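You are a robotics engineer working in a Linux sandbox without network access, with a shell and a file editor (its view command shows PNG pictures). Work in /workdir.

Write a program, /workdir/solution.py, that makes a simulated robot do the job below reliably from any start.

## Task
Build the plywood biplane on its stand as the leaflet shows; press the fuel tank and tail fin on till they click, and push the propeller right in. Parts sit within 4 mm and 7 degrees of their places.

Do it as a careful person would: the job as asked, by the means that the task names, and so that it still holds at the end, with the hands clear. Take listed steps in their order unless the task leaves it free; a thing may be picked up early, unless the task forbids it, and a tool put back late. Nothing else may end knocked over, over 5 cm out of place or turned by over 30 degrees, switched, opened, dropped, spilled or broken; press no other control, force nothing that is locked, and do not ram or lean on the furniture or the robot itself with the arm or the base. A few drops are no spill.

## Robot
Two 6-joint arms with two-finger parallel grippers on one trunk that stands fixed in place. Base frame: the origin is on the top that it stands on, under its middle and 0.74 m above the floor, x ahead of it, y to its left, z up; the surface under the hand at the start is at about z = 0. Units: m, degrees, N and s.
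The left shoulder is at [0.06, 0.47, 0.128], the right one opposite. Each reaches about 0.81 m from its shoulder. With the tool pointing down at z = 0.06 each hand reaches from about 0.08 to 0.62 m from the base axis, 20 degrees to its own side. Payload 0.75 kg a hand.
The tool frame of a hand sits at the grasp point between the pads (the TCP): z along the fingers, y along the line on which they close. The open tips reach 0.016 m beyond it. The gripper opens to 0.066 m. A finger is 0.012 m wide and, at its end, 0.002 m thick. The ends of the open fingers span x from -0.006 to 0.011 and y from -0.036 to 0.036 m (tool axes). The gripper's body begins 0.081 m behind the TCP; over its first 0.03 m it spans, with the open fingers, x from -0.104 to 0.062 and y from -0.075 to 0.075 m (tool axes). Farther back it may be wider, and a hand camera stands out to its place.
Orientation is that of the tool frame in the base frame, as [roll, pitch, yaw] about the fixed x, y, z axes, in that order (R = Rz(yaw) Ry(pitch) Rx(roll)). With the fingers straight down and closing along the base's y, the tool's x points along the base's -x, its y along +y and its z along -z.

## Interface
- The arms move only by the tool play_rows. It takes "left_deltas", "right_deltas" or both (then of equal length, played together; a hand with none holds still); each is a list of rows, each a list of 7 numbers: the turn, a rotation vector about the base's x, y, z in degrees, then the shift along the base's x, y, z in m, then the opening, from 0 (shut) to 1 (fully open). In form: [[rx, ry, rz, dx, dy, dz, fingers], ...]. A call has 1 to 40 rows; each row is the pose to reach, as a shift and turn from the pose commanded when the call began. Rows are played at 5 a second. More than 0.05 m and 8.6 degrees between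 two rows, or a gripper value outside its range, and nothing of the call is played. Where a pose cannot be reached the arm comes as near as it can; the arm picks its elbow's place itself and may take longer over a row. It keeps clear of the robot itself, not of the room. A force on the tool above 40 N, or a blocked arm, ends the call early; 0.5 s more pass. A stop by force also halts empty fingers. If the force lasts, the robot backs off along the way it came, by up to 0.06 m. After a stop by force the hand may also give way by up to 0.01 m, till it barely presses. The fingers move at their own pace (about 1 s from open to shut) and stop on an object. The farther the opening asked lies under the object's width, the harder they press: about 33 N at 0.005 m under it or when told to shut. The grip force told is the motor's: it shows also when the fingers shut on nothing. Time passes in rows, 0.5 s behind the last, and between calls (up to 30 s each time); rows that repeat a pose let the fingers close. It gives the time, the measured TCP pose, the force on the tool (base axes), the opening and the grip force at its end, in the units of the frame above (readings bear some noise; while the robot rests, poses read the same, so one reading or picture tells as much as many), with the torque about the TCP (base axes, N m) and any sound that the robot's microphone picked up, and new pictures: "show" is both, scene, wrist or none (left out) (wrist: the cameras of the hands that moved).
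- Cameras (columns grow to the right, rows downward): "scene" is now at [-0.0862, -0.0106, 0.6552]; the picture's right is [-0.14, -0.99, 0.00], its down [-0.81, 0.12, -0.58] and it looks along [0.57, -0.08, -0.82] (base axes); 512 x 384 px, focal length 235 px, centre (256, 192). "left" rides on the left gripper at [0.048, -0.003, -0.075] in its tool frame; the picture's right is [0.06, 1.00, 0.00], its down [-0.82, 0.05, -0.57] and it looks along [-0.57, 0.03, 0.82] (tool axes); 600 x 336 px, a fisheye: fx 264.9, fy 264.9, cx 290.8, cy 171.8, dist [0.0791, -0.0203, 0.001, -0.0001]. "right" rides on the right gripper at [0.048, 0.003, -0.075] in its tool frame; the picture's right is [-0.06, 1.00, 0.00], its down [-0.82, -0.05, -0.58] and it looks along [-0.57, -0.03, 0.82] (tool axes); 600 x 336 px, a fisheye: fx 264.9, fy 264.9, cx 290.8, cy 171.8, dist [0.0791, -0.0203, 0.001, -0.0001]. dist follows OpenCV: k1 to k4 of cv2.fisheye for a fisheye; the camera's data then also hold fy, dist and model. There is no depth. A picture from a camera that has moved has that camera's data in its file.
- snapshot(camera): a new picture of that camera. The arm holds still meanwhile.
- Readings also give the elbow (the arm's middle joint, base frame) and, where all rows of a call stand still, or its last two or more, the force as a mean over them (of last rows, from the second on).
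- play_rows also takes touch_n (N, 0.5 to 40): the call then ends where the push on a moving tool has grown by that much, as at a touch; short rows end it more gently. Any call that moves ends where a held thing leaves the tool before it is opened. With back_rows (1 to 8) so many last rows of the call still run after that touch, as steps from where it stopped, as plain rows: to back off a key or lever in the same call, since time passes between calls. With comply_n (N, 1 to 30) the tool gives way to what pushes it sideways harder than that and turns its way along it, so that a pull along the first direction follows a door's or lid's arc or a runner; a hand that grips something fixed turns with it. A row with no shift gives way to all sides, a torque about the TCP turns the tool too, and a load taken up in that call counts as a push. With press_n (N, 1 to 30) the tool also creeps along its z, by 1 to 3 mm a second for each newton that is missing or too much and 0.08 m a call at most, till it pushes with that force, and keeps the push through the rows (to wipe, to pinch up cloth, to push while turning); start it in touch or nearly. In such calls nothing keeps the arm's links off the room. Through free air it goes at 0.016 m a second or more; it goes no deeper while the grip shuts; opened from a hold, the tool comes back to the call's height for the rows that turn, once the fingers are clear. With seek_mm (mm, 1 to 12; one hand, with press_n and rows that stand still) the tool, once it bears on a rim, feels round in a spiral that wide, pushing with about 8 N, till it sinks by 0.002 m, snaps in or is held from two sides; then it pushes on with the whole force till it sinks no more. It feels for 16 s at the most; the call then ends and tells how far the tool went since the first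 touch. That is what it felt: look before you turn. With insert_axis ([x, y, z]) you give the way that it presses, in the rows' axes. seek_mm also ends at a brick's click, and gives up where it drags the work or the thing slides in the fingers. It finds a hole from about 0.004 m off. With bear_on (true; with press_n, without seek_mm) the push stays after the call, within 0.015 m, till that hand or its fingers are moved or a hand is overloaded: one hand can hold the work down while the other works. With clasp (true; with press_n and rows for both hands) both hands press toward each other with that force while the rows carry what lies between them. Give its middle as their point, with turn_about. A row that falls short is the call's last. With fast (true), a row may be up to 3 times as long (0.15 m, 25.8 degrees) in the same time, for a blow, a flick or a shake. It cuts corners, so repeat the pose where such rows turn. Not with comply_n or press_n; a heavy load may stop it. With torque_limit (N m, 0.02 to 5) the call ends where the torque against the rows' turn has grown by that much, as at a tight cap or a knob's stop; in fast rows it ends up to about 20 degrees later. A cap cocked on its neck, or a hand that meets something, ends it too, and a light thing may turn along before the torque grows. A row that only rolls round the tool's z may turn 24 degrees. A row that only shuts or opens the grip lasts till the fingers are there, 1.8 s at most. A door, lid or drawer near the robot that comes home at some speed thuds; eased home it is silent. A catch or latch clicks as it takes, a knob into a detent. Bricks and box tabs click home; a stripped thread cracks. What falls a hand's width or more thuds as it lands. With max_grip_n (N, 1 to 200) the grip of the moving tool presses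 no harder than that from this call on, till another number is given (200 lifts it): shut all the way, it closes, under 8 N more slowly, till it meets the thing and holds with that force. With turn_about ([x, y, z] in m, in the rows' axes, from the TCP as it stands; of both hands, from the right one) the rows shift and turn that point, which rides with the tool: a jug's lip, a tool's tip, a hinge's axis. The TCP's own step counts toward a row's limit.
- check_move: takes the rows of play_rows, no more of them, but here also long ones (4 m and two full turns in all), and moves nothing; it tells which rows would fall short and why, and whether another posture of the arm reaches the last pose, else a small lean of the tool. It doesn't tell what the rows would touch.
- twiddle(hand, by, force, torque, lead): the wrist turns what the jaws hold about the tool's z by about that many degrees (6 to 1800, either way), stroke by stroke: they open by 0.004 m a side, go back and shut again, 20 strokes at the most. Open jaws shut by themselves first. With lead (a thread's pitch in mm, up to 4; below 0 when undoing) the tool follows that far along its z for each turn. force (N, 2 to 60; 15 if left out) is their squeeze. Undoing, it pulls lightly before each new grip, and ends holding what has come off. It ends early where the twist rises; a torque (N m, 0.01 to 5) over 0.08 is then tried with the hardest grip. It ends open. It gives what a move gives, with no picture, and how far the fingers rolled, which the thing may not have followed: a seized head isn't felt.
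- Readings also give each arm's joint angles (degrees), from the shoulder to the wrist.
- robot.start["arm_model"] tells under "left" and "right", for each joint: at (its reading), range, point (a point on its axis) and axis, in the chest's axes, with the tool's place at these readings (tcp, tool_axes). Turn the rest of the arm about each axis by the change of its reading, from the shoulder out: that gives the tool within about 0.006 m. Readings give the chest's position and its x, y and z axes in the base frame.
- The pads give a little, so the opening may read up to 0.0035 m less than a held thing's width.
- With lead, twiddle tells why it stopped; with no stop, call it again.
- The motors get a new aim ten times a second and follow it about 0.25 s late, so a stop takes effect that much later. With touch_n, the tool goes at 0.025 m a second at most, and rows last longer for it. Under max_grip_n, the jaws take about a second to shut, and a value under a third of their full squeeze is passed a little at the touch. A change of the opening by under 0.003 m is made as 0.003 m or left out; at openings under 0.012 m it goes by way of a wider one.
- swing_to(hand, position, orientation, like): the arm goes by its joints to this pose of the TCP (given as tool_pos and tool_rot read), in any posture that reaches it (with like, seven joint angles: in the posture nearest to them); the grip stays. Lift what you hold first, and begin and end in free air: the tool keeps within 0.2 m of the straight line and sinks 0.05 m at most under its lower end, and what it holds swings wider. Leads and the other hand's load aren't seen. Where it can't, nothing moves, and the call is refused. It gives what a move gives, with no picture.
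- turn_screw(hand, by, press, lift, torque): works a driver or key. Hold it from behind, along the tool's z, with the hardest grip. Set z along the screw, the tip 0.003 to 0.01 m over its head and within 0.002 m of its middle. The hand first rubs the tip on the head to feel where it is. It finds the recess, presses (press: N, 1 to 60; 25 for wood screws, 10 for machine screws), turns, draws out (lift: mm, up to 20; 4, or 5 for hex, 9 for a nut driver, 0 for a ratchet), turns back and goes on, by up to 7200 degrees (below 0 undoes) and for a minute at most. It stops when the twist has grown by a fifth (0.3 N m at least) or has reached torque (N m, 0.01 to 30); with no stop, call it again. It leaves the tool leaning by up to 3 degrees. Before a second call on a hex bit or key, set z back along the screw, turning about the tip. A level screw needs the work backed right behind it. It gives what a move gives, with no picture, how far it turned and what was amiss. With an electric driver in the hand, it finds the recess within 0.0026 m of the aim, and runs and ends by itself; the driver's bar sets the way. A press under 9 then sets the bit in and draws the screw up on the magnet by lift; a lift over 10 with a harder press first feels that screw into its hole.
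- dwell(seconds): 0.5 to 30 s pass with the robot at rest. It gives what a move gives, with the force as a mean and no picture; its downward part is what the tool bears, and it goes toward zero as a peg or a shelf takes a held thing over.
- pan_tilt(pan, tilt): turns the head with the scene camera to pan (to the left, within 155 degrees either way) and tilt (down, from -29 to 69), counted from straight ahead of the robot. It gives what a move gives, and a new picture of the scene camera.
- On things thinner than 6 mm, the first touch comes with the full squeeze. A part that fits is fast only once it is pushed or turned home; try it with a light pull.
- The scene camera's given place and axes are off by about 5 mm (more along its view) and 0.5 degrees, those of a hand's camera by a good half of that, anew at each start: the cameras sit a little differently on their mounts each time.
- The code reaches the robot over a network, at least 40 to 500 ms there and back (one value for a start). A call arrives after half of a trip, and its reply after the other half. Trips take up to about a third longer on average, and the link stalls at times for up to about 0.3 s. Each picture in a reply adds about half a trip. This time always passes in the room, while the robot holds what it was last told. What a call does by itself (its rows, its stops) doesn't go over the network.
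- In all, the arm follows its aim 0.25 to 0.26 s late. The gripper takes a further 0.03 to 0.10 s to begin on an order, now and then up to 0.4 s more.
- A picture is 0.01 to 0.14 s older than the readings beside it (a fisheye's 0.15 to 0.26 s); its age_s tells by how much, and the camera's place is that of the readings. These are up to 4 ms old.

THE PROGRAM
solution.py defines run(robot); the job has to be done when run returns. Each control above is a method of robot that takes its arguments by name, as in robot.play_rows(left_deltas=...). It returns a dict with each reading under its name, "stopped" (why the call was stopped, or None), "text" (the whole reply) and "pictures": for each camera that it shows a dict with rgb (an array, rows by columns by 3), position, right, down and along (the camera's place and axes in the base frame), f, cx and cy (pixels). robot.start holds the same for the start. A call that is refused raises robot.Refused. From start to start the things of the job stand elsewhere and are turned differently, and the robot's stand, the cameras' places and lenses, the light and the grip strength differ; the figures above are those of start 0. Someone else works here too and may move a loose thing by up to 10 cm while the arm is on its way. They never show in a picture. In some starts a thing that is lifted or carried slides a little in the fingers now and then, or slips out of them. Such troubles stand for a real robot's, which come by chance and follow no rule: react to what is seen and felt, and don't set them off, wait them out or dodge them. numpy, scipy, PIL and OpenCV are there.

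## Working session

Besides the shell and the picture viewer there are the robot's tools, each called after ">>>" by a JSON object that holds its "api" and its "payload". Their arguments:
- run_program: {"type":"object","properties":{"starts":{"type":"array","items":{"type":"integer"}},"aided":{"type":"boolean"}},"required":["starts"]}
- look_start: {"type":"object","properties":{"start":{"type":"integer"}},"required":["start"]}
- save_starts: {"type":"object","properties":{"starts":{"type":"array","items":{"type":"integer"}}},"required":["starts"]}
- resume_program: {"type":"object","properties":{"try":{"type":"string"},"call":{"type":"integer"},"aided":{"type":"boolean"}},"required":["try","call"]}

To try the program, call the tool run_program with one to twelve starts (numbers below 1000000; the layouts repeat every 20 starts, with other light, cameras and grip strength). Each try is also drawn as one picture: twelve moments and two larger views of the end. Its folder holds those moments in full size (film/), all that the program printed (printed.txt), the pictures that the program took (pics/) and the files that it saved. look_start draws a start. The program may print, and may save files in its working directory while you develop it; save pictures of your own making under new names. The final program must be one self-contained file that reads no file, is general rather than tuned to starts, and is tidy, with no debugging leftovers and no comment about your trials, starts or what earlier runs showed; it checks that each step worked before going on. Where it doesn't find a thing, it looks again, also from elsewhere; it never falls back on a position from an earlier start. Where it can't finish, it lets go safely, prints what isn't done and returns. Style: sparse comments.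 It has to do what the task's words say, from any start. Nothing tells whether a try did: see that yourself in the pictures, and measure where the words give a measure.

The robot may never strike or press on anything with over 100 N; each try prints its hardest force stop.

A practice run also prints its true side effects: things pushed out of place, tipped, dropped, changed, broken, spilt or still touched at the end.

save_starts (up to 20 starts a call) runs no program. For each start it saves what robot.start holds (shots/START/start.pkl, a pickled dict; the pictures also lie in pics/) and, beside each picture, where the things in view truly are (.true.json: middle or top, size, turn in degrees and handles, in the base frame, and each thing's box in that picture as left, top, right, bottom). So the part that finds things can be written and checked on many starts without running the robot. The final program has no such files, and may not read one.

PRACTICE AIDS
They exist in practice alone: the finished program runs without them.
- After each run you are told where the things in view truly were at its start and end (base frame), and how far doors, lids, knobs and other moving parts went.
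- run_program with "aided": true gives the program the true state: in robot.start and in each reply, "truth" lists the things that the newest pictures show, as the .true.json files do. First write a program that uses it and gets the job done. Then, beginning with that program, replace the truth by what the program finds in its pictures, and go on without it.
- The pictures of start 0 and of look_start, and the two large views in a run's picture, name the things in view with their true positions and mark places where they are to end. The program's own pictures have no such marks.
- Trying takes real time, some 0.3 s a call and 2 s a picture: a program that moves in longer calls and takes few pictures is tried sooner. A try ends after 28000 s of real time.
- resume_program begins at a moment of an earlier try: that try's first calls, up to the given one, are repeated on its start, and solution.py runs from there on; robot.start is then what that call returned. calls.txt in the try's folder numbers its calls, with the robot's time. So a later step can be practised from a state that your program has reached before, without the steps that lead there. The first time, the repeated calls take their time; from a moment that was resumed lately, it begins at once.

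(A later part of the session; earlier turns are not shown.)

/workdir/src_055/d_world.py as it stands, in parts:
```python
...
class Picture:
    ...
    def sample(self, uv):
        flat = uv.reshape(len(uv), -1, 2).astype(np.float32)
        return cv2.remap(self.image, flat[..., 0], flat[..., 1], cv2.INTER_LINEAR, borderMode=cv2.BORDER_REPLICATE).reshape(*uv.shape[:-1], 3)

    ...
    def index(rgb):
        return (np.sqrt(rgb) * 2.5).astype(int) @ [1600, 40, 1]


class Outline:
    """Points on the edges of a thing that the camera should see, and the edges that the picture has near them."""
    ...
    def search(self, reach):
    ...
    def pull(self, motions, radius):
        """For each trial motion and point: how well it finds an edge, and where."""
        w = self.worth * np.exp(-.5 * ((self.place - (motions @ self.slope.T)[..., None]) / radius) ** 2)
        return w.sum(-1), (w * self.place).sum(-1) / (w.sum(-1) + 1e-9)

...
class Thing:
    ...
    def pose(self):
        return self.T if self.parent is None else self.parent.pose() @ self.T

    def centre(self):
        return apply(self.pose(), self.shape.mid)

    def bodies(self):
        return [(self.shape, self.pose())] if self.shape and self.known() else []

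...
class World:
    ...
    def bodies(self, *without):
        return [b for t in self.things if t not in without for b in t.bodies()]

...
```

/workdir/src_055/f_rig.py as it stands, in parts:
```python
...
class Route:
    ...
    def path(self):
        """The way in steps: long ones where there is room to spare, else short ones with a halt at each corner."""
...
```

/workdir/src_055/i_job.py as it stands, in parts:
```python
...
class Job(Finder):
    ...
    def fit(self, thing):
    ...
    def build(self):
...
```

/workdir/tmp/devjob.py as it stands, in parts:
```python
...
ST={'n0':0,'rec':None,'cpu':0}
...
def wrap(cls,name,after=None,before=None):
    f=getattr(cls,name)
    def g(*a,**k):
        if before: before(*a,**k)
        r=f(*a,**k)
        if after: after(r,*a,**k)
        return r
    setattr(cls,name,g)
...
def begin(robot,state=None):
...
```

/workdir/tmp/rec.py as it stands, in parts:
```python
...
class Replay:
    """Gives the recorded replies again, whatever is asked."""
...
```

View /workdir/tmp/o.png

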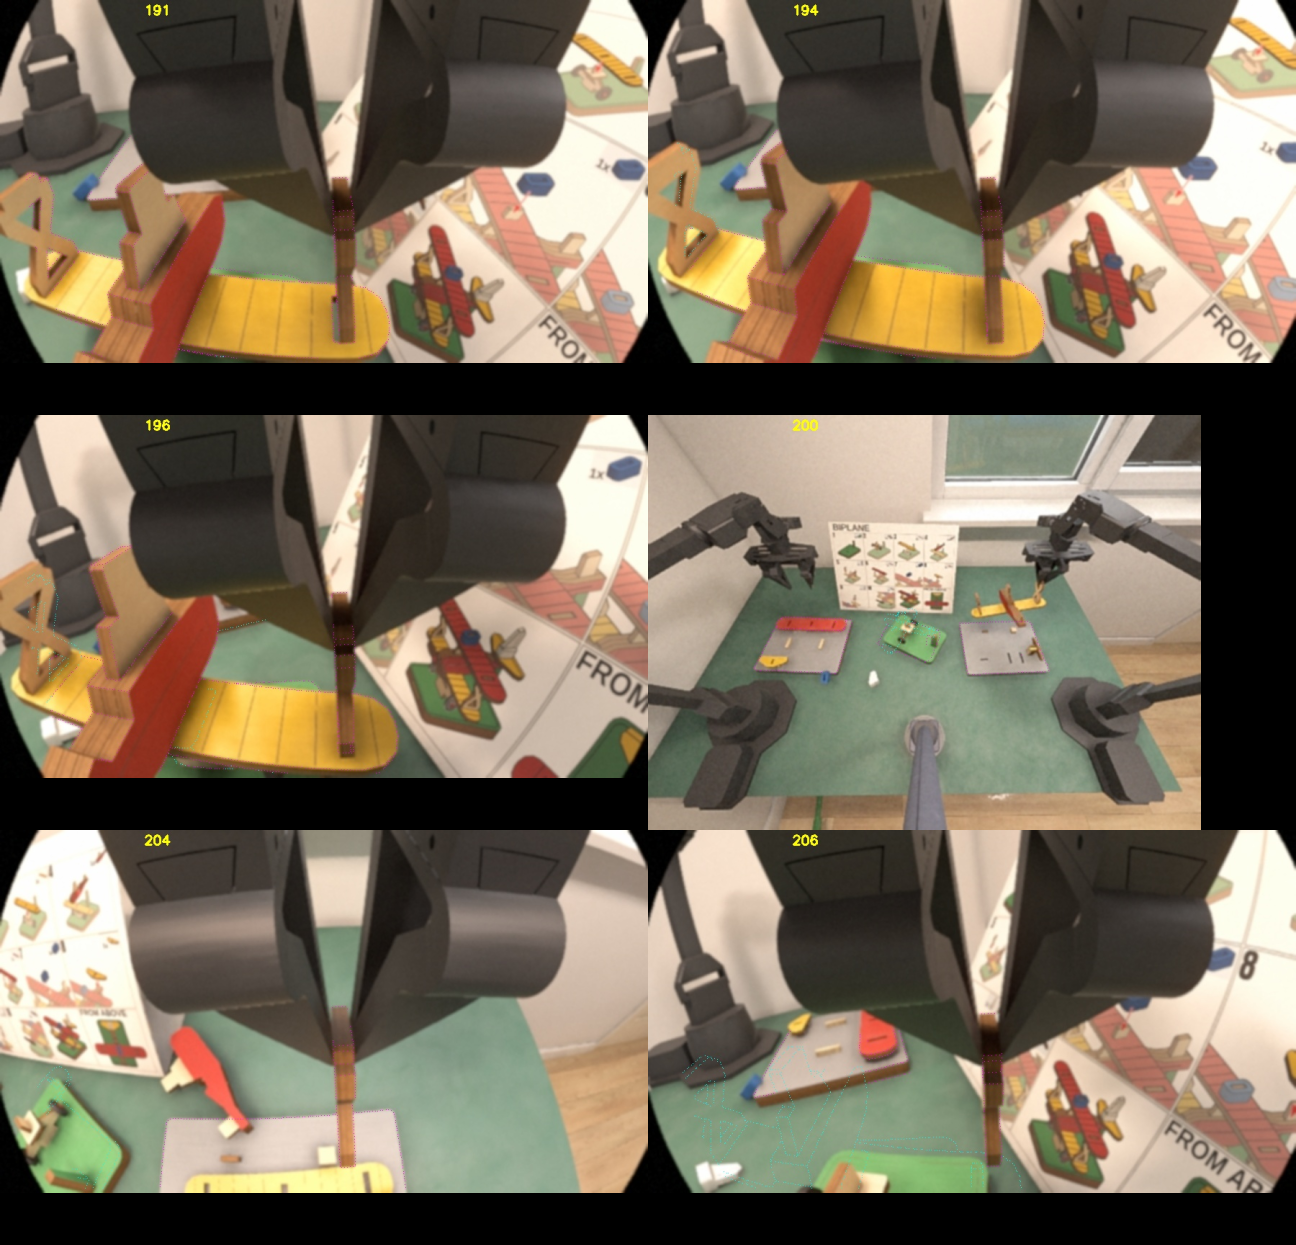

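```bash
cd /workdir; grep -h -B3 "STUCK" runs/0[45]*/log.txt | grep -E "stage|STUCK" | cut -c1-130 | tail -30; echo; grep -c "turned in the fingers" runs/0[45]*/log.txt | grep -v ":0"; sed -n 215,380p src/h_find.py
```

```text
200 0    stage [ 0.   0.  -6.   0.  -0.  -0.  -2.5] read [ 0.   0.1 -2.8] seen [ 0.3  0.4 -2.4] rot [ 0.3 -6.  -0.4] S [287.7  25.
202 0    stage [ 0  0 10  0  0  0  0] read [-3.3 -0.1 18.7] seen [ 0.2  0.4 -1.5] rot [-0.4  6.2 -0.8] S [288.   25.3]
203 494  > withdraw strut STUCK
466 0    stage [  0.    0.  -22.    0.   -0.   -0.   -2.5] read [  3.3   3.4 -21.2] seen [ -1.    3.5 -16.2] rot [-1.  -0.5 -1.9] 
468 0    stage [ 0  0 10  0  0  0  0] read [-2.  -0.1  7.6] seen [-1.5  4.5 -1.9] rot [-4.   0.8 -1.3] S [287.9  27. ]
469 1101  > withdraw propeller STUCK

runs/040_start200/log.txt:2
runs/047_start254/log.txt:1
runs/047_start257/log.txt:1
runs/048_start257/log.txt:1
runs/049_start282/log.txt:1
runs/049_start285/log.txt:1
runs/049_start294/log.txt:1
runs/049_start298/log.txt:1
runs/051_start316/log.txt:2
runs/051_start321/log.txt:1
runs/054_start326/log.txt:1
runs/056_start342/log.txt:1
runs/056_start343/log.txt:1
    def backing(self, base):
        """How well the last picture bore out a thing and what is on it."""
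        fits = [t.fit for t in [base] + self.parts if t.fit and (t is base or t.on(base))]
        return sum(fit.support * fit.count for fit in fits) / max(sum(fit.count for fit in fits), 1)

    def find_furniture(self, picture):
        self.find_leaflet(picture)
        self.stand.seen &= self.backing(self.stand) > .62
        lost = [t for t in self.furniture.values() if not t.seen]
        before = [(t.found, t.T) for t in lost]
        for thing in lost:
            thing.found = False
        search = Search(picture, self.world) if lost else None
        for thing, (found, T) in zip(lost, before):
            if not self.identify(thing, search, [Z], [T] * found):
                thing.found = found
            elif not found and self.fill(thing):
                search.update()

    def find_leaflet(self, picture):
        """The leaflet stands at the far side, often against the light, and shows by its edges alone."""
        doubt, others = spread(np.array([20, 35, .1]), np.array([.02, .02, 5])), self.world.bodies(self.leaflet) + FEET
        shape, guesses = leaflet(0), [pose(rz(-np.pi / 2), (x, y, 0)) for x in (.5, .55, .6, .65) for y in (-.2, -.1, 0, .1, .2)]
        fits = [(Fit(picture, [(shape, T)], others, T[:3, 3], doubt), T) for T in guesses]
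        fit, T = max(fits, key=lambda f: (f[0].support - .3) * f[0].count)
        if fit.support > .6 and (fit.support - .3) * fit.count > 45:
            self.leaflet.T, self.leaflet.found = nudged(T, fit.motion), True

    def survey(self):
        rig = self.rig
        for arm in rig.arms:
            if not arm.looks:
                rig.calibrate(arm)
        for pan, tilt in HEAD_POSES:
            self.clear_view()
            self.find_furniture(rig.look_round(pan, tilt))
            if all(t.found for t in (*self.furniture.values(), self.leaflet)):
                break
        # The wall on the left leaves a margin beside the boards.
        rig.wall = max([rig.wall] + [apply(T, s.corners)[:, 1].max() + .13 for name in HOLDERS for s, T in self.furniture[name].bodies()])
        self.world.mat[:, 1] = rig.wall - 1.2, rig.wall - .02
        for name in ('fuselage board', 'wing board', 'stand'):
            board = self.furniture[name]
            if not board.found:
                raise Trouble('the %s is not to be seen' % name)
            held = [p for p in self.parts if p.parent is board]
            self.inspect(board, *held, distance=.25)
            if not board.seen:
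                self.look_over()
                self.inspect(board, *held, distance=.25)
            for part in held:
                part.found = part.seen
        for part in self.parts:
            if not part.found:
                self.search(part)

    def clear_view(self):
        for arm in self.rig.arms:
            self.rig.park(arm)

    def viewpoint(self, points, distance, arms, visited, thing, side):
        """An arm, and a pose from which its camera has a good view of the points."""
        rig, options, centre = self.rig, [], points.mean(0)
        for arm in arms:
            eye = arm.camera.T[:3, 3]
            for yaw, lean in itertools.product(range(0, 360, 15), (0, 15, 30, 45)):
                R = rz(yaw * DEG) @ DOWN @ ry(-lean * DEG)
                T = pose(R, centre - R @ (eye + SIGHT * distance))
                cost = strain(arm, [T]) * .7 + abs(lean - 15) / 40 + norm(ik(arm.side, T) - arm.q) * .3 + 4 * (R @ SIGHT) @ side
                options.append((cost + sum(3 * np.exp(-(norm(apply(T, eye) - v) / distance * 1.5) ** 2) for v in visited), arm, T))
        best, others = (np.inf, None, None), self.world.bodies(thing, *rig.arms)
        for cost, arm, T in sorted(options, key=lambda o: o[0]):
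            if cost >= best[0]:
                break
            eye = apply(T, arm.camera.T[:3, 3])
            far = norm(points - eye, axis=1)
            cost += 4 * (cast(others, eye, (points - eye) / far[:, None])[0] < far - 3 * MM).mean()
            if cost < best[0] and rig.room(arm, ik(arm.side, T), others + (thing.bodies() if thing else []), .021, WIDEST) > .02:
                best = cost, arm, T
        if best[1] is None and distance > .26:
            raise Trouble('no place to look from')
        return best[1:] if best[1] else self.viewpoint(points, distance + .04, arms, visited, thing, side)

    def go_and_see(self, points, distance, visited, thing=None, side=0 * Z):
        rig = self.rig
        arm, T = self.viewpoint(points, distance, [a for a in rig.arms if not a.held], visited, thing, side)
        rig.park(rig.other(arm))
        rig.travel(arm, T)
        rig.fingers(arm, WIDEST)
        visited.append(arm.camera.pose()[:3, 3])
        return arm

    def inspect(self, thing, *others, distance=.17, visited=None, side=0 * Z):
        """Looks closely at a thing where it is thought to be, if possible from the given side."""
        arm = self.go_and_see(apply(thing.pose(), thing.shape.skin[::5]), distance, [] if visited is None else visited, thing, side)
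        return self.rig.look(arm, thing, *others)

    def rest(self, thing):
        """A loose part touches what is under it."""
        points = apply(thing.pose(), thing.shape.corners)
        under = [b for t in self.furniture.values() for b in t.bodies()]
        height = np.min([points[:, 2]] + [s.pieces[0].distance(apply(inv(T), points)) for s, T in under], 0)
        if abs(height.min()) < 8 * MM:
            G = about(-points[height.argmin()])[2:3] @ thing.jacobian()
            self.world.constrain(G, -height.min(keepdims=True), np.eye(1) * (.7 * MM) ** 2)
            up = max((thing.pose()[:3, :3] @ up for up in rests(thing.name)), key=lambda up: up[2])
            if up[2] > np.cos(10 * DEG) and gap(thing.bodies(), self.world.bodies(thing), 3 * MM) > 2 * MM:
                self.world.constrain(thing.jacobian()[3:5], np.cross(up, Z)[:2], np.eye(2) * (.7 * DEG) ** 2)

    def recognise(self, thing, picture, visited):
        """Searches a close picture for a part, and confirms it from another side."""
        search = Search(picture, self.world)
        if not (self.identify(thing, search, rests(thing.name), least=.7) or self.identify(thing, search, ANY_WAY, least=.5)):
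            return False
        self.rest(thing)
        for _ in range(3):
            picture = self.inspect(thing, distance=.11 + thing.shape.radius, visited=visited)
            if thing.seen and thing.fit.support > .65:
                self.rest(thing)
                return True
            thing.found = False
            if not self.identify(thing, Search(picture, self.world), rests(thing.name) + ANY_WAY, [thing.pose()], .5):
                break
        thing.found = False
        return False

    def look_over(self):
        self.clear_view()
        for pan, tilt in HEAD_POSES:
            self.find_furniture(self.rig.look_round(pan, tilt))
            if all(t.seen for t in self.furniture.values()):
                break

    def locate(self, thing):
        """Looks for a part where it was, then there again if what it lay on has been moved, then all over."""
        for _ in range(thing.found * (1 + (thing.parent is not None))):
            self.inspect(thing)
            if thing.seen:
                return
            if thing.parent is not None:
                self.look_over()
        self.search(thing)

    def search(self, thing):
        """Finds a part: where the head sees something of its colour, or else by going over the table."""
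        last, visited = thing.centre() if thing.T[:3, 3].any() else self.furniture['wing board'].centre(), []
        thing.found = False
        for pan, tilt in HEAD_POSES[:2]:
            self.clear_view()
            picture = self.rig.look_round(pan, tilt)
            self.find_furniture(picture)
            for point, _ in Search(picture, self.world).blobs(thing.shape)[:3]:
                if self.search_at(thing, point, visited):
                    return
        for point in sorted(np.array(list(itertools.product((.12, .27, .42), np.arange(-.52, .5, .165), [0]))), key=lambda p: norm(p - last)):
            if self.search_at(thing, point, visited):
                return
        raise Trouble('the %s is not to be found' % thing.name)

    def search_at(self, thing, point, visited):
        try:
            arm = self.go_and_see(np.array([point + .01 * Z]), .21, visited)
            return self.recognise(thing, self.rig.look(arm), visited)
        except Trouble:
            thing.found = False
            return False
```

```bash
cd /workdir; cat src/d_world.py
```

```text
from c_parts import *
# ---------------------------------------------------------------- pictures

def tones(rgb):
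    v = np.log(rgb + 8.)
    return np.stack([v[..., 0] - v[..., 1], v[..., 2] - v[..., 1], v.mean(-1)], -1)


LEVELS = tones(np.stack(np.meshgrid(*[((np.arange(40) + .5) / 2.5) ** 2] * 3, indexing='ij'), -1).reshape(-1, 3)).astype(np.float32)


def colour_table(mat):
    """How unlike each colour is to each material, in a light that gives the mat this colour.

    A second table also allows for warm shade and strong glare.
    """
    def unlike(shades):
        cost = np.inf
        for t in tones(np.minimum(shades, 255)).astype(np.float32):
            chroma = .045 + .085 * np.hypot(t[0], t[1]) + 2 * np.exp(-t[2])
            bleached = 7 * max(1 - abs(t[0] / tones(mat)[0]) / .7, 0) * (not strict)
            cost = np.minimum(cost, (LEVELS - t) ** 2 @ np.float32([chroma ** -2, chroma ** -2, .16 ** -2]) + bleached)
        return cost / 2

    strict, odd = [], []
    for colour, darkest, brightest in COLOURS.values():
        shades = np.outer(np.geomspace(darkest, brightest, 9), np.array(colour) * mat / COLOURS['mat'][0])
        sheen = np.maximum(shades.max(1, keepdims=True) - 230, 0) * .45 + shades.mean(1, keepdims=True) * .1
        odd.append(unlike(np.vstack([shades[:-1] * [.7, .6, .42], shades[-2] + np.outer((60, 95, 130), (.9, 1, 1.2))])) + 1.5)
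        strict.append(unlike(np.vstack([shades, shades + sheen])))
    return np.transpose(strict), np.minimum(strict, odd).T


class Picture:
    def __init__(self, data, camera):
        self.camera, self.lens = camera, data.get('dist')
        self.f, self.c = data['f'], np.array([data['cx'], data['cy']]) - .5
        self.image = cv2.GaussianBlur(np.asarray(data['rgb'], np.float32), (0, 0), .7)
        self.size = np.array(self.image.shape[1::-1])
        some = self.image[::3, ::3].reshape(-1, 3)
        tone, centre = tones(some), tones(camera.mat)
        for width in (.15, .09, .07):
            mat = (norm(tone[:, :2] - centre[:2], axis=1) < width) & (tone[:, 0] < -.08) & (tone[:, 2] > 4)
            centre = np.median(tone[mat], 0) if mat.any() else centre
        # A small patch of mat may lie in shadow, and says little about the light.
        trust, mat = min(4 * mat.mean(), 1), np.percentile(some[mat], 60, axis=0) if mat.sum() > 800 else camera.mat
        camera.level = camera.level or mat[1]
        mat = mat * (camera.level / mat[1]) ** (1 - trust)
        if camera.table is None or abs(np.log(mat / camera.mat)).max() > .12:
            camera.mat, camera.table = mat, colour_table(mat)
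        self.table, self.lenient = camera.table

    def bend(self, a):
        return a * np.polyval([*self.lens[::-1], 1], a * a)

    def project(self, p):
        if self.lens is None:
            return p[..., :2] / np.maximum(p[..., 2:], 1e-3) * self.f + self.c
        r = np.hypot(p[..., 0], p[..., 1]) + 1e-12
        return p[..., :2] * (self.f * self.bend(np.minimum(np.arctan2(r, p[..., 2]), 1.7)) / r)[..., None] + self.c

    def rays(self, uv):
        v = (uv - self.c) / self.f
        r, angles = norm(v, axis=-1) + 1e-12, np.linspace(0, 1.7, 400)
        a = np.arctan(r) if self.lens is None else np.interp(r, self.bend(angles), angles)
        return np.concatenate([v * (np.sin(a) / r)[..., None], np.cos(a)[..., None]], -1)

    def within(self, uv, rim=4):
        inside = ((uv > rim) & (uv < self.size - 1 - rim)).all(-1)
        return inside if self.lens is None else inside & (norm(uv - self.c, axis=-1) < 285)

    def sample(self, uv):
        flat = uv.reshape(len(uv), -1, 2).astype(np.float32)
        return cv2.remap(self.image, flat[..., 0], flat[..., 1], cv2.INTER_LINEAR, borderMode=cv2.BORDER_REPLICATE).reshape(*uv.shape[:-1], 3)

    @staticmethod
    def index(rgb):
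        return (np.sqrt(rgb) * 2.5).astype(int) @ [1600, 40, 1]


class Outline:
    """Points on the edges of a thing that the camera should see, and the edges that the picture has near them."""

    def __init__(self, picture, view, own, others, centre, spacing=4.):
        bodies, eye, rows = own + others, view[:3, 3], []
        for i, (s, T) in enumerate(own):
            v = (eye - T[:3, 3]) @ T[:3, :3] - s.p
            first, second = (v * s.n1).sum(1) > 0, (v * s.n2).sum(1) > 0
            k = np.flatnonzero((first != second) | (first & s.crease))
            M = inv(view) @ T
            p = apply(M, s.p[k])
            uv, depth = picture.project(p), norm(p, axis=1)
            t = (picture.project(p + 1e-4 * s.t[k] @ M[:3, :3].T) - uv) * 1e4
            scale = norm(t, axis=1) + 1e-9
            run = np.floor(np.cumsum(scale * s.gap[k]) / spacing)
            m = picture.within(uv) & (p[:, 2] > .005) & (np.diff(run, prepend=0) > 0) & (scale * depth > .25 * picture.f)
            rows.append((p[m], uv[m], (t / scale[:, None])[m], depth[m], s.line[k[m]] + 1000 * i))
        p, uv, t, depth, line = (np.concatenate(c) for c in zip(*rows))
        n = t[:, ::-1] * [1, -1]
        probes = picture.rays(uv[:, None] + n[:, None] * np.array([-2.6, -.15, .15, 2.6])[:, None]).reshape(-1, 3)
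        far, body, material, normal = (a.reshape(len(p), 4, *a.shape[1:]) for a in cast(bodies, eye, probes @ view[:3, :3].T))
        mine = (body >= 0) & (body < len(own))

        def alike(a, b):
            return (material[:, a] == material[:, b]) & ((normal[:, a] * normal[:, b]).sum(1) > .75)

        m = (far[:, 1:3].min(1) > depth - .8 * MM) & mine[:, 1:3].any(1) & ~alike(1, 2) & ~alike(0, 3)
        m &= ~((material == DARK) & ~mine & (far < depth[:, None])).any(1)
        self.picture, self.count = picture, m.sum()
        self.uv, self.n, self.t, self.depth, self.line = uv[m], n[m], t[m], depth[m], line[m]
        self.material, self.up, self.mine = material[m][:, ::3], normal[m][:, ::3, 2], mine[m][:, ::3]
        self.clean = (alike(0, 1) & alike(2, 3))[m]
        self.plain = (self.material[:, 0] != self.material[:, 1]) | (abs(self.up[:, 0] - self.up[:, 1]) > .5)
        slope = np.stack([((picture.project(p[m] + 1e-5 * a) - self.uv) * self.n).sum(1) * 1e5 for a in view[:3, :3]], 1)
        self.slope = np.c_[slope, np.cross(apply(view, p[m]) - centre, slope)]

    def search(self, reach):
        s = np.arange(-reach - 2.5, reach + 2.6, .5)
        uv = self.uv[:, None, None] + self.n[:, None, None] * s[:, None, None] + self.t[:, None, None] * np.array([-1.2, 0, 1.2])[:, None]
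        rgb = self.picture.sample(uv).mean(2)
        step = rgb[:, 6:-2] - rgb[:, 2:-6]
        size = norm(step, axis=2)
        contrast = size / np.sqrt(rgb[:, 4:-4].mean(2) + 20)
        index, floor = Picture.index(rgb), np.where(self.mine, .1, .4)
        worth = contrast ** 2 / (contrast ** 2 + 1.)
        for side, cut in enumerate((slice(0, -8), slice(8, None))):
            unlike = self.picture.lenient[index[:, cut], self.material[:, side, None]]
            worth = worth * (floor[:, side, None] + (1 - floor[:, side, None]) / (1 + (unlike / 4) ** 2))
        light = np.log(np.array([np.mean(c[0]) for c in COLOURS.values()])[self.material] * (.55 + .45 * np.maximum(self.up, 0))) @ [-1, 1]
        worth = np.where(step.sum(2) * light[:, None] < -.4 * abs(step.sum(2)), worth * .3, worth)
        a, b, c = size[:, :-2], size[:, 1:-1], size[:, 2:]
        worth = np.where((b >= a) & (b > c), worth[:, 1:-1], 0)
        place = s[5:-5] + .25 * np.clip((a - c) / np.minimum(a - 2 * b + c, -1e-6), -1, 1)
        best = np.argsort(-worth, axis=1)[:, :2 + int(reach / 6)]
        self.worth, self.place = np.take_along_axis(worth, best, 1), np.take_along_axis(place, best, 1)
        crowd = np.bincount(self.line)[self.line]
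        self.weight = np.where(self.clean, 1, .2) / (.3 ** 2 + crowd * (.15 ** 2 + (.07 * MM * self.picture.f / self.depth) ** 2))
        self.vote = np.where(self.clean, 1, .4) * np.where(self.plain, 1, .3)

    def pull(self, motions, radius):
        """For each trial motion and point: how well it finds an edge, and where."""
        w = self.worth * np.exp(-.5 * ((self.place - (motions @ self.slope.T)[..., None]) / radius) ** 2)
        return w.sum(-1), (w * self.place).sum(-1) / (w.sum(-1) + 1e-9)

    def equations(self, motions, radius):
        found, place = self.pull(motions, radius)
        w = found / (found + .15) * (self.weight if radius < 1.5 else self.vote * min(1, 60 / self.count) / radius ** 2)
        weighted = w[:, None] * self.slope.T
        return weighted @ self.slope, (weighted @ place[..., None])[..., 0]

    def support(self, motions, radius=1.):
        found = self.pull(motions, radius)[0]
        return np.minimum(found / .5, 1) @ self.vote / self.vote.sum()


class Fit:
    """The pose near the expected one at which a thing's edges lie best on the picture's."""

    def __init__(self, picture, own, others, centre, cov):
        view, stiff = picture.camera.pose(), np.linalg.inv(cov)
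        noise = np.random.default_rng(0).normal(size=(150, 6)) @ np.linalg.cholesky(cov).T
        self.motion, self.support, self.score, self.count, self.information = np.zeros(6), 0, 0, 0, np.zeros((6, 6))
        for narrowing in (1, .3, .08, .02):
            M = nudged(pose(p=centre), self.motion) @ pose(p=-centre)
            edges = Outline(picture, view, [(s, M @ T) for s, T in own], others, centre + self.motion[:3])
            if edges.count < 12:
                self.support = self.score = self.count = 0
                return
            sigma = narrowing * np.sqrt(((edges.slope @ cov) * edges.slope).sum(1).mean())
            edges.search(np.clip(round(3 * sigma), 3, 45))
            trials = np.vstack([np.zeros(6), noise[:int(min(150, 6 * sigma ** 2))] * narrowing * 1.2])
            for radius in [*np.geomspace(max(sigma / 2.5, 1.6), 1.6, 2 + int(min(sigma / 2, 4))), 1.1, .9]:
                H, b = edges.equations(trials, radius)
                trials = np.linalg.solve(H + stiff, (b - stiff @ self.motion)[..., None])[..., 0]
                total = trials + self.motion
                score = edges.support(trials, radius) - .15 / min(edges.count, 60) * ((total @ stiff) * total).sum(1)
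                keep = np.argsort(-score)[:max(4, len(trials) // 2)]
                trials, H, score = trials[keep], H[keep], score[keep]
            self.motion, self.information, self.count = self.motion + trials[0], H[0], edges.count
            self.support, self.score = edges.support(trials[:1])[0], score[0]
            if abs(edges.slope @ trials[0]).max() < 2.5:
                return


# ---------------------------------------------------------------- what is known of the room

class Thing:
    """Something with an uncertain pose on its parent."""

    def __init__(self, world, name, T, cov, parent=None):
        self.world, self.name, self.T, self.parent = world, name, T, parent
        self.shape, self.at = SHAPES.get(name), world.add(self, cov)
        self.fit, self.seen, self.found = None, False, True

    def pose(self):
        return self.T if self.parent is None else self.parent.pose() @ self.T

    def centre(self):
        return apply(self.pose(), self.shape.mid)

    def bodies(self):
        return [(self.shape, self.pose())] if self.shape and self.known() else []

    def known(self):
        return self.found and (self.parent is None or self.parent.known())

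    def on(self, other):
        return self.parent is not None and (self.parent is other or self.parent.on(other))

    def marks(self, camera):
        """The bodies whose edges this camera is to follow."""
        return self.bodies() if self.name != 'leaflet' else []

    def frame(self):
        return about(self.pose()[:3, 3]) @ np.kron(np.eye(2), np.eye(3) if self.parent is None else self.parent.pose()[:3, :3])

    def jacobian(self):
        J = np.zeros((6, len(self.world.cov))) if self.parent is None else self.parent.jacobian()
        J[:, self.at] += self.frame()
        return J

    def correct(self, x):
        self.T = nudged(self.T, x)

    def loosen(self, cov, frame=None):
        """Adds uncertainty that is given in the axes of a frame and about its origin."""
        frame = self.pose() if frame is None else frame
        A = np.linalg.solve(self.frame(), about(frame[:3, 3]) @ np.kron(np.eye(2), frame[:3, :3]))
        self.world.cov[self.at, self.at] += A @ cov @ A.T

    def doubt(self):
        """How it may have moved unnoticed: a covariance and its frame."""
        if self.parent is None:
            loose = self.shape.radius < .1 or self.name.endswith('wing')
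            return spread(np.array([3, 3, 1 if loose else .01]), np.array([2, 2, 4] if loose else [.02, .02, 1.5])), pose(p=self.pose()[:3, 3])
        if self.parent.shape is None:
            return spread(np.array([1.5, .5, 1.5]), np.array([1.5, 4, 1.5])), self.parent.pose() @ pose(p=PAD)
        return spread(1.5, 2 + 3 * Y * (self.name == 'propeller')), self.pose()

    def reset(self, T, cov, parent=None):
        self.T, self.parent, P = T, parent, self.world.cov
        P[self.at], P[:, self.at] = 0, 0
        P[self.at, self.at] = cov

    def relax(self, T, cov, keep):
        """Forgets part of what is known of how it lies within its play round T."""
        self.T, P = nudged(T, keep * between(T, self.T)), self.world.cov
        P[self.at] *= keep
        P[:, self.at] *= keep
        P[self.at, self.at] += (1 - keep ** 2) * cov

    def attach(self, parent, relabel=np.eye(4)):
        T, J, F = self.pose() @ relabel, self.jacobian(), np.eye(len(self.world.cov))
        self.T, self.parent = T if parent is None else inv(parent.pose()) @ T, parent
        F[self.at] = np.linalg.solve(self.frame(), J if parent is None else J - parent.jacobian())
        self.world.cov = F @ self.world.cov @ F.T


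class Camera(Thing):
    mat, table, level = np.array(COLOURS['mat'][0], float), None, None

    @staticmethod
    def stated(data):
        U, _, V = np.linalg.svd(np.array([data['right'], data['down'], data['along']], float).T)
        return pose(U @ V, data['position'])


class World:
    def __init__(self):
        self.things, self.cov, self.mat = [], np.zeros((0, 0)), np.array([[-.02, -.62], [.67, .56]])

    def add(self, thing, cov):
        n = len(self.cov)
        self.cov = np.pad(self.cov, (0, len(cov)))
        self.cov[n:, n:] = cov
        self.things.append(thing)
        return slice(n, n + len(cov))

    def bodies(self, *without):
        return [b for t in self.things if t not in without for b in t.bodies()]

    def correct(self, x):
        for thing in self.things:
            thing.correct(x[thing.at])

    def relation(self, thing, other, point):
        """How the errors move one thing against another, about a point."""
        return about(-point) @ (thing.jacobian() - other.jacobian())

    def constrain(self, G, error, cov):
        gain = self.cov @ G.T @ np.linalg.inv(G @ self.cov @ G.T + cov)
        self.correct(gain @ error)
        self.cov = self.cov - gain @ G @ self.cov

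    def observe(self, picture, focus=()):
        """Fits the things in view one by one, the surest first, and then all together."""
        camera, queue, seen = picture.camera, [], []
        for thing in self.things:
            thing.fit, thing.seen = None, False
            own = thing.marks(camera)
            if own:
                p = np.vstack([apply(inv(camera.pose()) @ T, s.skin[::3]) for s, T in own])
                uv = picture.project(p)
                uv = uv[picture.within(uv, -15) & (p[:, 2] > 0)]
                extent = np.ptp(uv, axis=0).mean() if len(uv) > 4 else 0
                if extent > (8 if thing in focus else 28):
                    queue.append((thing is not camera.parent, thing in focus and thing.shape.radius < .08, -extent, len(queue), thing))
        before, moved = self.cov.copy(), np.zeros(len(self.cov))

        def parts(thing):
            own = thing.marks(camera)
            centre = np.mean([apply(T, s.mid) for s, T in own], 0)
            return own, self.bodies(thing), centre, self.relation(thing, camera, centre)

        for *_, thing in sorted(queue):
            own, others, centre, G = parts(thing)
            S = G @ self.cov @ G.T + spread(.03, .02)
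            fit = Fit(picture, own, others, centre, S)
            for scale, enough in ((1, .93), (9, .65)) if thing in focus else ():
                if fit.support > enough:
                    break
                calm, (cov, frame) = self.cov.copy(), thing.doubt()
                thing.loosen(cov * scale, frame)
                wider = G @ self.cov @ G.T + spread(.03, .02)
                second = Fit(picture, own, others, centre, wider)
                if second.score > max(fit.score + .05, .5) and second.count > .6 * fit.count:
                    fit, S, before = second, wider, before + self.cov - calm
                else:
                    self.cov = calm
            thing.fit, thing.seen = fit, fit.support > (.45 if thing in focus else .55)
            if thing.seen:
                gain = self.cov @ G.T @ np.linalg.inv(S)
                self.correct(gain @ fit.motion)
                moved += gain @ fit.motion
                self.cov = self.cov - gain @ (S - np.linalg.inv(np.linalg.inv(S) + fit.information / 3)) @ gain.T
                seen.append(thing)
        rows = []
        for thing in seen:
            own, others, centre, G = parts(thing)
            edges = Outline(picture, camera.pose(), own, others, centre, 3.)
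            if edges.count > 10:
                edges.search(3)
                rows.append((edges, G))
        x, gain = np.zeros(len(before)), np.eye(len(before))
        for radius in (1.2, 1., .8, .8):
            H, b = np.zeros_like(before), np.zeros_like(x)
            for edges, G in rows:
                Hk, bk = edges.equations((G @ x)[None], radius)
                H, b = H + G.T @ Hk[0] @ G, b + G.T @ bk[0]
            gain = np.linalg.inv(np.eye(len(x)) + before @ H)
            x = gain @ (before @ b - moved)
        self.correct(x)
        self.cov = (gain @ before + before @ gain.T) / 2
```

```bash
cd /workdir; for r in 047_start254 049_start282 049_start285 049_start294 049_start298 051_start316 051_start321 054_start326; do echo "== $r"; grep -v "sway\|  look" runs/$r/log.txt | grep -B1 "turned in the fingers" | sed -E 's/read \[[^]]*\] //; s/ +/ /g' | cut -c1-120; done; grep -n "COLOURS =" -A8 src/b_geo.py
```

```text
== 047_start254
163 0 stage [ 0.3 -0.7 -5.7 0. -0.1 0.1 -2. ] seen [ 1.2 -0.9 -4.2] rot [-0. -6. 0.1] S [338.2 55. ]
165 0 TROUBLE the strut has turned in the fingers
== 049_start282
273 0 stage [ 4.6 -4.6 -1. 1. 0.2 -0.2 -2. ] seen [ 0.1 -0.2 -2.1] rot [-0.5 5.4 1.9] S [300.9 47.3]
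275 0 TROUBLE the tank has turned in the fingers
== 049_start285
409 0 stage [ 0.6 0.7 -3.3 0. -0.1 -0.1 -2. ] seen [-0.2 -0.1 -1.8] rot [0.1 0.8 0.8] S [326.7 -15.7]
411 0 TROUBLE the tailplane has turned in the fingers
== 049_start294
237 0 stage [ 0.2 -0.8 -6.3 0. -0.1 0.1 -2. ] seen [ 1.3 -0.3 -4.1] rot [-0.1 -7.2 1. ] S [338.2 55.3]
239 0 TROUBLE the strut has turned in the fingers
== 049_start298
248 0 stage [ 0.6 0.6 -2.5 1. 0.2 0.2 -2. ] seen [ 0.2 0.4 -13.3] rot [ 1.2 0.5 -0.1] S [297.2 71.8]
250 0 TROUBLE the strut has turned in the fingers
== 051_start316
188 0 stage [ 0.1 0. -8.6 0. 0.1 -0.1 -2. ] seen [ 1.3 -0.2 -3.5] rot [-0.9 7.2 -1.1] S [324.1 55.5]
190 0 TROUBLE the strut has turned in the fingers
--
240 0 stage [ 0.6 -0.6 -2.5 1. 0.2 -0.2 -2. ] seen [ 0.6 0.5 -7.1] rot [-0.8 3.8 -0.5] S [323.6 56.4]
242 0 TROUBLE the strut has turned in the fingers
== 051_start321
233 0 stage [ 0.1 -0.3 -11.4 0. 0.1 -0.1 -2. ] seen [ 2.8 -0.2 -4.3] rot [-2.1 11.6 0.2] S [322.6 67.2]
235 0 TROUBLE the strut has turned in the fingers
== 054_start326
384 0 stage [-2.6 -2.6 14. 1. 0. 0. 0. ] seen [-1.9 -4.6 31.3] rot [-9.6 -1.1 1.2] S [298.5 54.2]
386 0 TROUBLE the fin has turned in the fingers
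5:COLOURS = {'mat': ((109, 135, 112), .45, 1.35), 'edge': ((128, 86, 56), .3, 1.6), 'ply': ((208, 182, 138), .33, 1.5),
6-           'grey': ((165, 157, 150), .5, 1.45), 'green': ((112, 175, 104), .35, 1.4), 'yellow': ((212, 159, 48), .55, 1.5),
7-           'red': ((159, 53, 42), .4, 1.5), 'white': ((232, 224, 212), .42, 1.5), 'blue': ((74, 118, 172), .25, 1.5),
8-           'dark': ((66, 61, 58), .15, 1.6), 'brass': ((150, 112, 45), .3, 1.8)}
9-MATERIALS = list(COLOURS)
10-MAT, DARK, GREY, WHITE = map(MATERIALS.index, ('mat', 'dark', 'grey', 'white'))
11-
12-
13-class Prism:
```

```bash
cd /workdir; cat tmp/rec.py; sed -n 1,120p src/h_find.py; python3 - <<'EOF'
import cv2,glob
for n in (436,444):
    f=glob.glob('/workdir/runs/056_start351/pics/*')
    print(len(f),sorted(f)[-6:])
    break
EOF
```

```text
import pickle, time, atexit
class Rec:
    """Records all calls and replies (dev only)."""
    def __init__(s,robot): s.r=robot; s.start=robot.start; s.Refused=robot.Refused; s.f=open('calls.pkl','wb'); pickle.dump(('start',{},robot.start),s.f); s.n=0; s.last=robot.start; s.truth=robot.start.get('truth')
    def __getattr__(s,k):
        def f(**kw):
            r=getattr(s.r,k)(**kw); s.n+=1; s.last=r; pickle.dump((k,kw,r),s.f); s.f.flush()
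            if r.get('truth'): s.truth=r['truth']
            return r
        return f
def load(run):
    f=open(f'/workdir/runs/{run}/calls.pkl','rb'); out=[]
    while True:
        try: out.append(pickle.load(f))
        except EOFError: return out
def extra(r): return ' | '.join(l for l in r['text'].split('\n') if not l.startswith(('left_','right_','chest','head','t:','left joints','right joints')))
class End(BaseException): pass
class Replay:
    """Gives the recorded replies again, whatever is asked."""
    class Refused(Exception): pass
    def __init__(s,run): s.C=load(run); s.start=s.C[0][2]; s.n=0
    def __getattr__(s,k):
        def f(**kw):
            s.n+=1
            if s.n>=len(s.C) or s.C[s.n][0]!=k: raise End('call %d %s'%(s.n,k))
            return s.C[s.n][2]
        return f
from g_plan import *
# ---------------------------------------------------------------- finding things

STEPS = ['undercarriage', 'lower wing', 'fuselage', 'strut', 'strut', 'upper wing', 'tank', 'tailplane', 'fin', 'propeller']
HEAD_POSES = [(0, 55), (12, 62), (-25, 50), (25, 50)]
SIGHT = unit(np.array([-.36, 0, .93]))
ANY_WAY = [unit(np.array(v, float)) for v in itertools.product((-1, 0, 1), repeat=3) if any(v)]


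def holder(name, x, y, z, yaw=0):
    return name, pose(rz(yaw * DEG), np.array([x, y, z]) * MM)


HOLDERS = {'wing board': [holder('upper wing', 0, 68, 25), holder('lower wing', 0, -5, 25), holder('tailplane', -72, -76, 25)],
           'fuselage board': [holder('strut', 16.5, -46, 4), holder('strut', 54.5, -46, 4), holder('propeller', 90.5, -30, 33, 90),
                              holder('fuselage', -15.4, 52, 16, -90), holder('undercarriage', -66, -48, 4)]}


def upright(up):
    return rx(np.pi) if up @ Z < -.99 else turn(unit(np.cross(up, Z)) * np.arccos(min(up @ Z, 1)))


@functools.cache
def rests(name):
    """The ways up, in its own axes, in which a part can lie on a level top."""
    shape = SHAPES[name]
    points = np.random.default_rng(0).uniform(shape.lo, shape.hi, (4000, 3))
    middle = points[np.min([piece.distance(points) for piece in shape.pieces], 0) < 0].mean(0)
    hull, found = ConvexHull(shape.corners), []
    normals, heights = hull.equations[:, :3], -hull.equations @ np.r_[middle, 1]
    for k in np.argsort(heights):
        rise = heights - heights[k] * (normals @ normals[k])
        if rise.min() > -1e-5 and (rise > .012 * MM)[normals @ normals[k] < .9999].all() and all(-normals[k] @ up < .9 for up in found):
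            found.append(-normals[k])
    return found


class Search:
    """Where a picture differs from what is known, and how a missing thing would explain that."""

    def __init__(self, picture, world):
        self.picture, self.world, self.cargo = picture, world, []
        self.cost = np.minimum(picture.table[Picture.index(picture.image)], 7).astype(np.float32)
        self.update()

    def laden(self, name, T):
        return [(SHAPES[name], T)] + [(shape, T @ B) for shape, B in self.cargo]

    def update(self):
        self.view, self.known = self.picture.camera.pose(), self.world.bodies() + FEET
        (w, h), eye = self.picture.size, self.view[:3, 3]
        uv = np.stack(np.meshgrid(np.arange(1., w + 1, 3), np.arange(1., h + 1, 3)), -1)
        rays = self.picture.rays(uv).reshape(-1, 3) @ self.view[:3, :3].T
        far, body, material, _ = cast(self.known, eye, rays)
        self.ground = (eye + rays * far[:, None]).reshape(*uv.shape[:2], 3)
        valid = ((self.ground[..., :2] > self.world.mat[0]) & (self.ground[..., :2] < self.world.mat[1])).all(-1) & self.picture.within(uv, 0)
        low = np.array([s.hi[2] < .1 and s not in (*FINGERS, PALM) for s, _ in self.known] + [True])[body]
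        valid &= (norm(self.ground, axis=-1) > .06) & (low & (far < (1.2 if self.picture.lens is None else .42))).reshape(valid.shape)

        def full(mask):
            return np.kron(mask.reshape(valid.shape).astype(np.uint8), np.ones((3, 3), np.uint8))[:h, :w]

        usual = np.full((h, w), 7, np.float32)
        for m in np.unique(material):
            usual = np.where(cv2.dilate(full(material == m), np.ones((5, 5))), np.minimum(usual, self.cost[..., m]), usual)
        self.evidence = usual[..., None] - self.cost - .7
        # On a grey board a white thing shows by its edges alone.
        light, size = np.log(self.picture.image.mean(2) + 8), 5 if self.picture.lens is None else 15
        board = cv2.erode(full(material == GREY), np.ones((5 + size // 3,) * 2))
        busy = (abs(cv2.GaussianBlur(light, (0, 0), .8) - cv2.GaussianBlur(light, (0, 0), 1.8)) > .014) * board
        busy = cv2.morphologyEx(busy, cv2.MORPH_CLOSE, cv2.getStructuringElement(cv2.MORPH_ELLIPSE, (size, size)))
        bright = light > cv2.GaussianBlur(light * board, (0, 0), 3 * size) / (cv2.GaussianBlur(board * 1., (0, 0), 3 * size) + 1e-6) + .13
        self.evidence[..., WHITE] = np.where(board, cv2.erode(busy, np.ones((2, 2))) * (2.7 + 3 * bright) - 1, self.evidence[..., WHITE])
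        self.evidence *= full(valid)[..., None]

    def blobs(self, shape):
        main = [m for m in shape.materials if MATERIALS[m] not in ('dark', 'edge')]
        worth = (self.evidence[..., shape.materials].max(-1) > 1.5).astype(np.uint8)
        count, labels, boxes, middles = cv2.connectedComponentsWithStats(cv2.morphologyEx(worth, cv2.MORPH_CLOSE, np.ones((3, 3))))
        strength = np.maximum(self.evidence[..., main].max(-1).ravel() - 1.5, 0)
        total, mass = np.bincount(labels.ravel(), strength > 0, count), np.bincount(labels.ravel(), strength, count)
        found = []
        for k in np.argsort(-mass[1:])[:12] + 1:
            u, v = middles[k].astype(int) // 3
            point = self.ground[v, u]
            share = total[k] * (norm(point - self.view[:3, 3]) / self.picture.f) ** 2 / shape.area
            if share > .03 and point[0] < .55 and point[2] < .15:
                found.append((abs(np.log(share / .5)) - np.log(mass[k] / total[k]), point, boxes[k, :4]))
        return [f[1:] for f in sorted(found, key=lambda f: f[0])[:4]]

    def guesses(self, name, point, box, ups):
        """Slides the thing's silhouettes over one blob."""
        shape, eye, half = SHAPES[name], self.view[:3, 3], 14 if name in PARTS else 22
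        ahead = unit(point - eye)
        right = unit(np.cross(ahead, self.view[:3, 1]))
        axes = np.array([right, np.cross(ahead, right), ahead])
        pitch = shape.radius / half / (norm(point - eye) - .02)
        reach = half + int(min(max(box[2:]) / 2 / self.picture.f / pitch, 50)) + 3

        def fan(n):
            d = np.stack([*np.meshgrid(*[np.arange(-n, n + 1) * pitch] * 2), np.ones((2 * n + 1,) * 2)], -1) @ axes
            return d / norm(d, axis=-1, keepdims=True)

        wide, narrow = fan(reach), fan(half).reshape(-1, 3)
        uv = self.picture.project(wide @ self.view[:3, :3]).astype(np.float32)
        blur = max(pitch * self.picture.f * .4, .3)
        maps = {m: cv2.remap(cv2.GaussianBlur(self.evidence[..., m], (0, 0), blur), uv[..., 0], uv[..., 1], cv2.INTER_LINEAR)
                for s, _ in self.laden(name, pose()) for m in s.materials}
        found = []
        for up in ups:
            for yaw in np.arange(0, 360, 20 if shape.radius < .04 else 10):
                R = rz(yaw * DEG) @ upright(up)
                height = shape.mid @ R[2] + (point[2] - (shape.corners @ R[2]).min() if name in PARTS else 0)

                def placed(d):
                    return pose(R, eye + d * (height - eye[2]) / min(d[2], -.05) - R @ shape.mid)

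                _, body, material, _ = cast(self.laden(name, placed(ahead)), eye, narrow, floor=False)
                material = np.where(body >= 0, material, -1).reshape(2 * half + 1, -1)
                score = sum(cv2.matchTemplate(maps[m], (material == m).astype(np.float32), cv2.TM_CCORR) for m in maps)
336 ['/workdir/runs/056_start351/pics/501_right.json', '/workdir/runs/056_start351/pics/501_right.png', '/workdir/runs/056_start351/pics/505_left.json', '/workdir/runs/056_start351/pics/505_left.png', '/workdir/runs/056_start351/pics/507_left.json', '/workdir/runs/056_start351/pics/507_left.png']
```

```bash
mkdir -p /tmp/w; cd /tmp/w; export OMP_NUM_THREADS=1; cat > d2.py <<'EOF'
import sys; sys.path[:0]=['/workdir/tmp']
from devjob import *
import d_world
run='056_start351'
R=Replay(run); job=begin(R,'%s/state_10.pkl'%run); R.n=ST['n0']
for a in job.rig.arms: a.adrift=False
def after(r,rig,arm,*f):
    t=job.propeller
    if t in f:
        e=Outline(r,r.camera.pose(),t.bodies(),rig.world.bodies(t),t.centre(),4.); e.search(3)
        found=np.minimum(e.pull(np.zeros((1,6)),1.)[0][0]/.5,1)
        inner=np.where(e.mine[:,0],-1,1)[:,None]*e.n*2.5+e.uv; rgb=r.sample(inner[:,None])[:,0]; mat=np.where(e.mine[:,0],e.material[:,0],e.material[:,1])
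        m=mat==MATERIALS.index('edge')
        print(ST['n0']+ST['rec'].n,'support %.2f'%t.fit.support,'blade rgb',np.median(rgb[m],0).round(),'mat',r.camera.mat.round(),'unlike',np.median(r.lenient[Picture.index(rgb[m]),mat[m]]).round(1),'ratio',(np.median(rgb[m],0)/(np.array(COLOURS['edge'][0])*r.camera.mat/COLOURS['mat'][0])).round(2))
wrap(Rig,'look',after)
try: job.build()
except End as e: print(e)
EOF
python3 d2.py
```

```text
436 support 0.33 blade rgb [211. 137.  74.] mat [ 93. 126. 106.] unlike 3.0 ratio [1.94 1.71 1.4 ]
438 support 0.43 blade rgb [186. 121.  63.] mat [ 93. 126. 106.] unlike 3.2 ratio [1.7  1.5  1.19]
440 support 0.46 blade rgb [229. 147.  79.] mat [ 84. 110.  91.] unlike 3.1 ratio [2.32 2.11 1.74]
442 support 0.50 blade rgb [206. 133.  72.] mat [ 94. 126. 106.] unlike 2.9 ratio [1.87 1.66 1.36]
444 support 0.49 blade rgb [204. 131.  70.] mat [ 94. 126. 106.] unlike 3.0 ratio [1.85 1.63 1.32]
446 support 0.48 blade rgb [208. 133.  71.] mat [ 81. 106.  88.] unlike 2.7 ratio [2.18 1.97 1.62]
```

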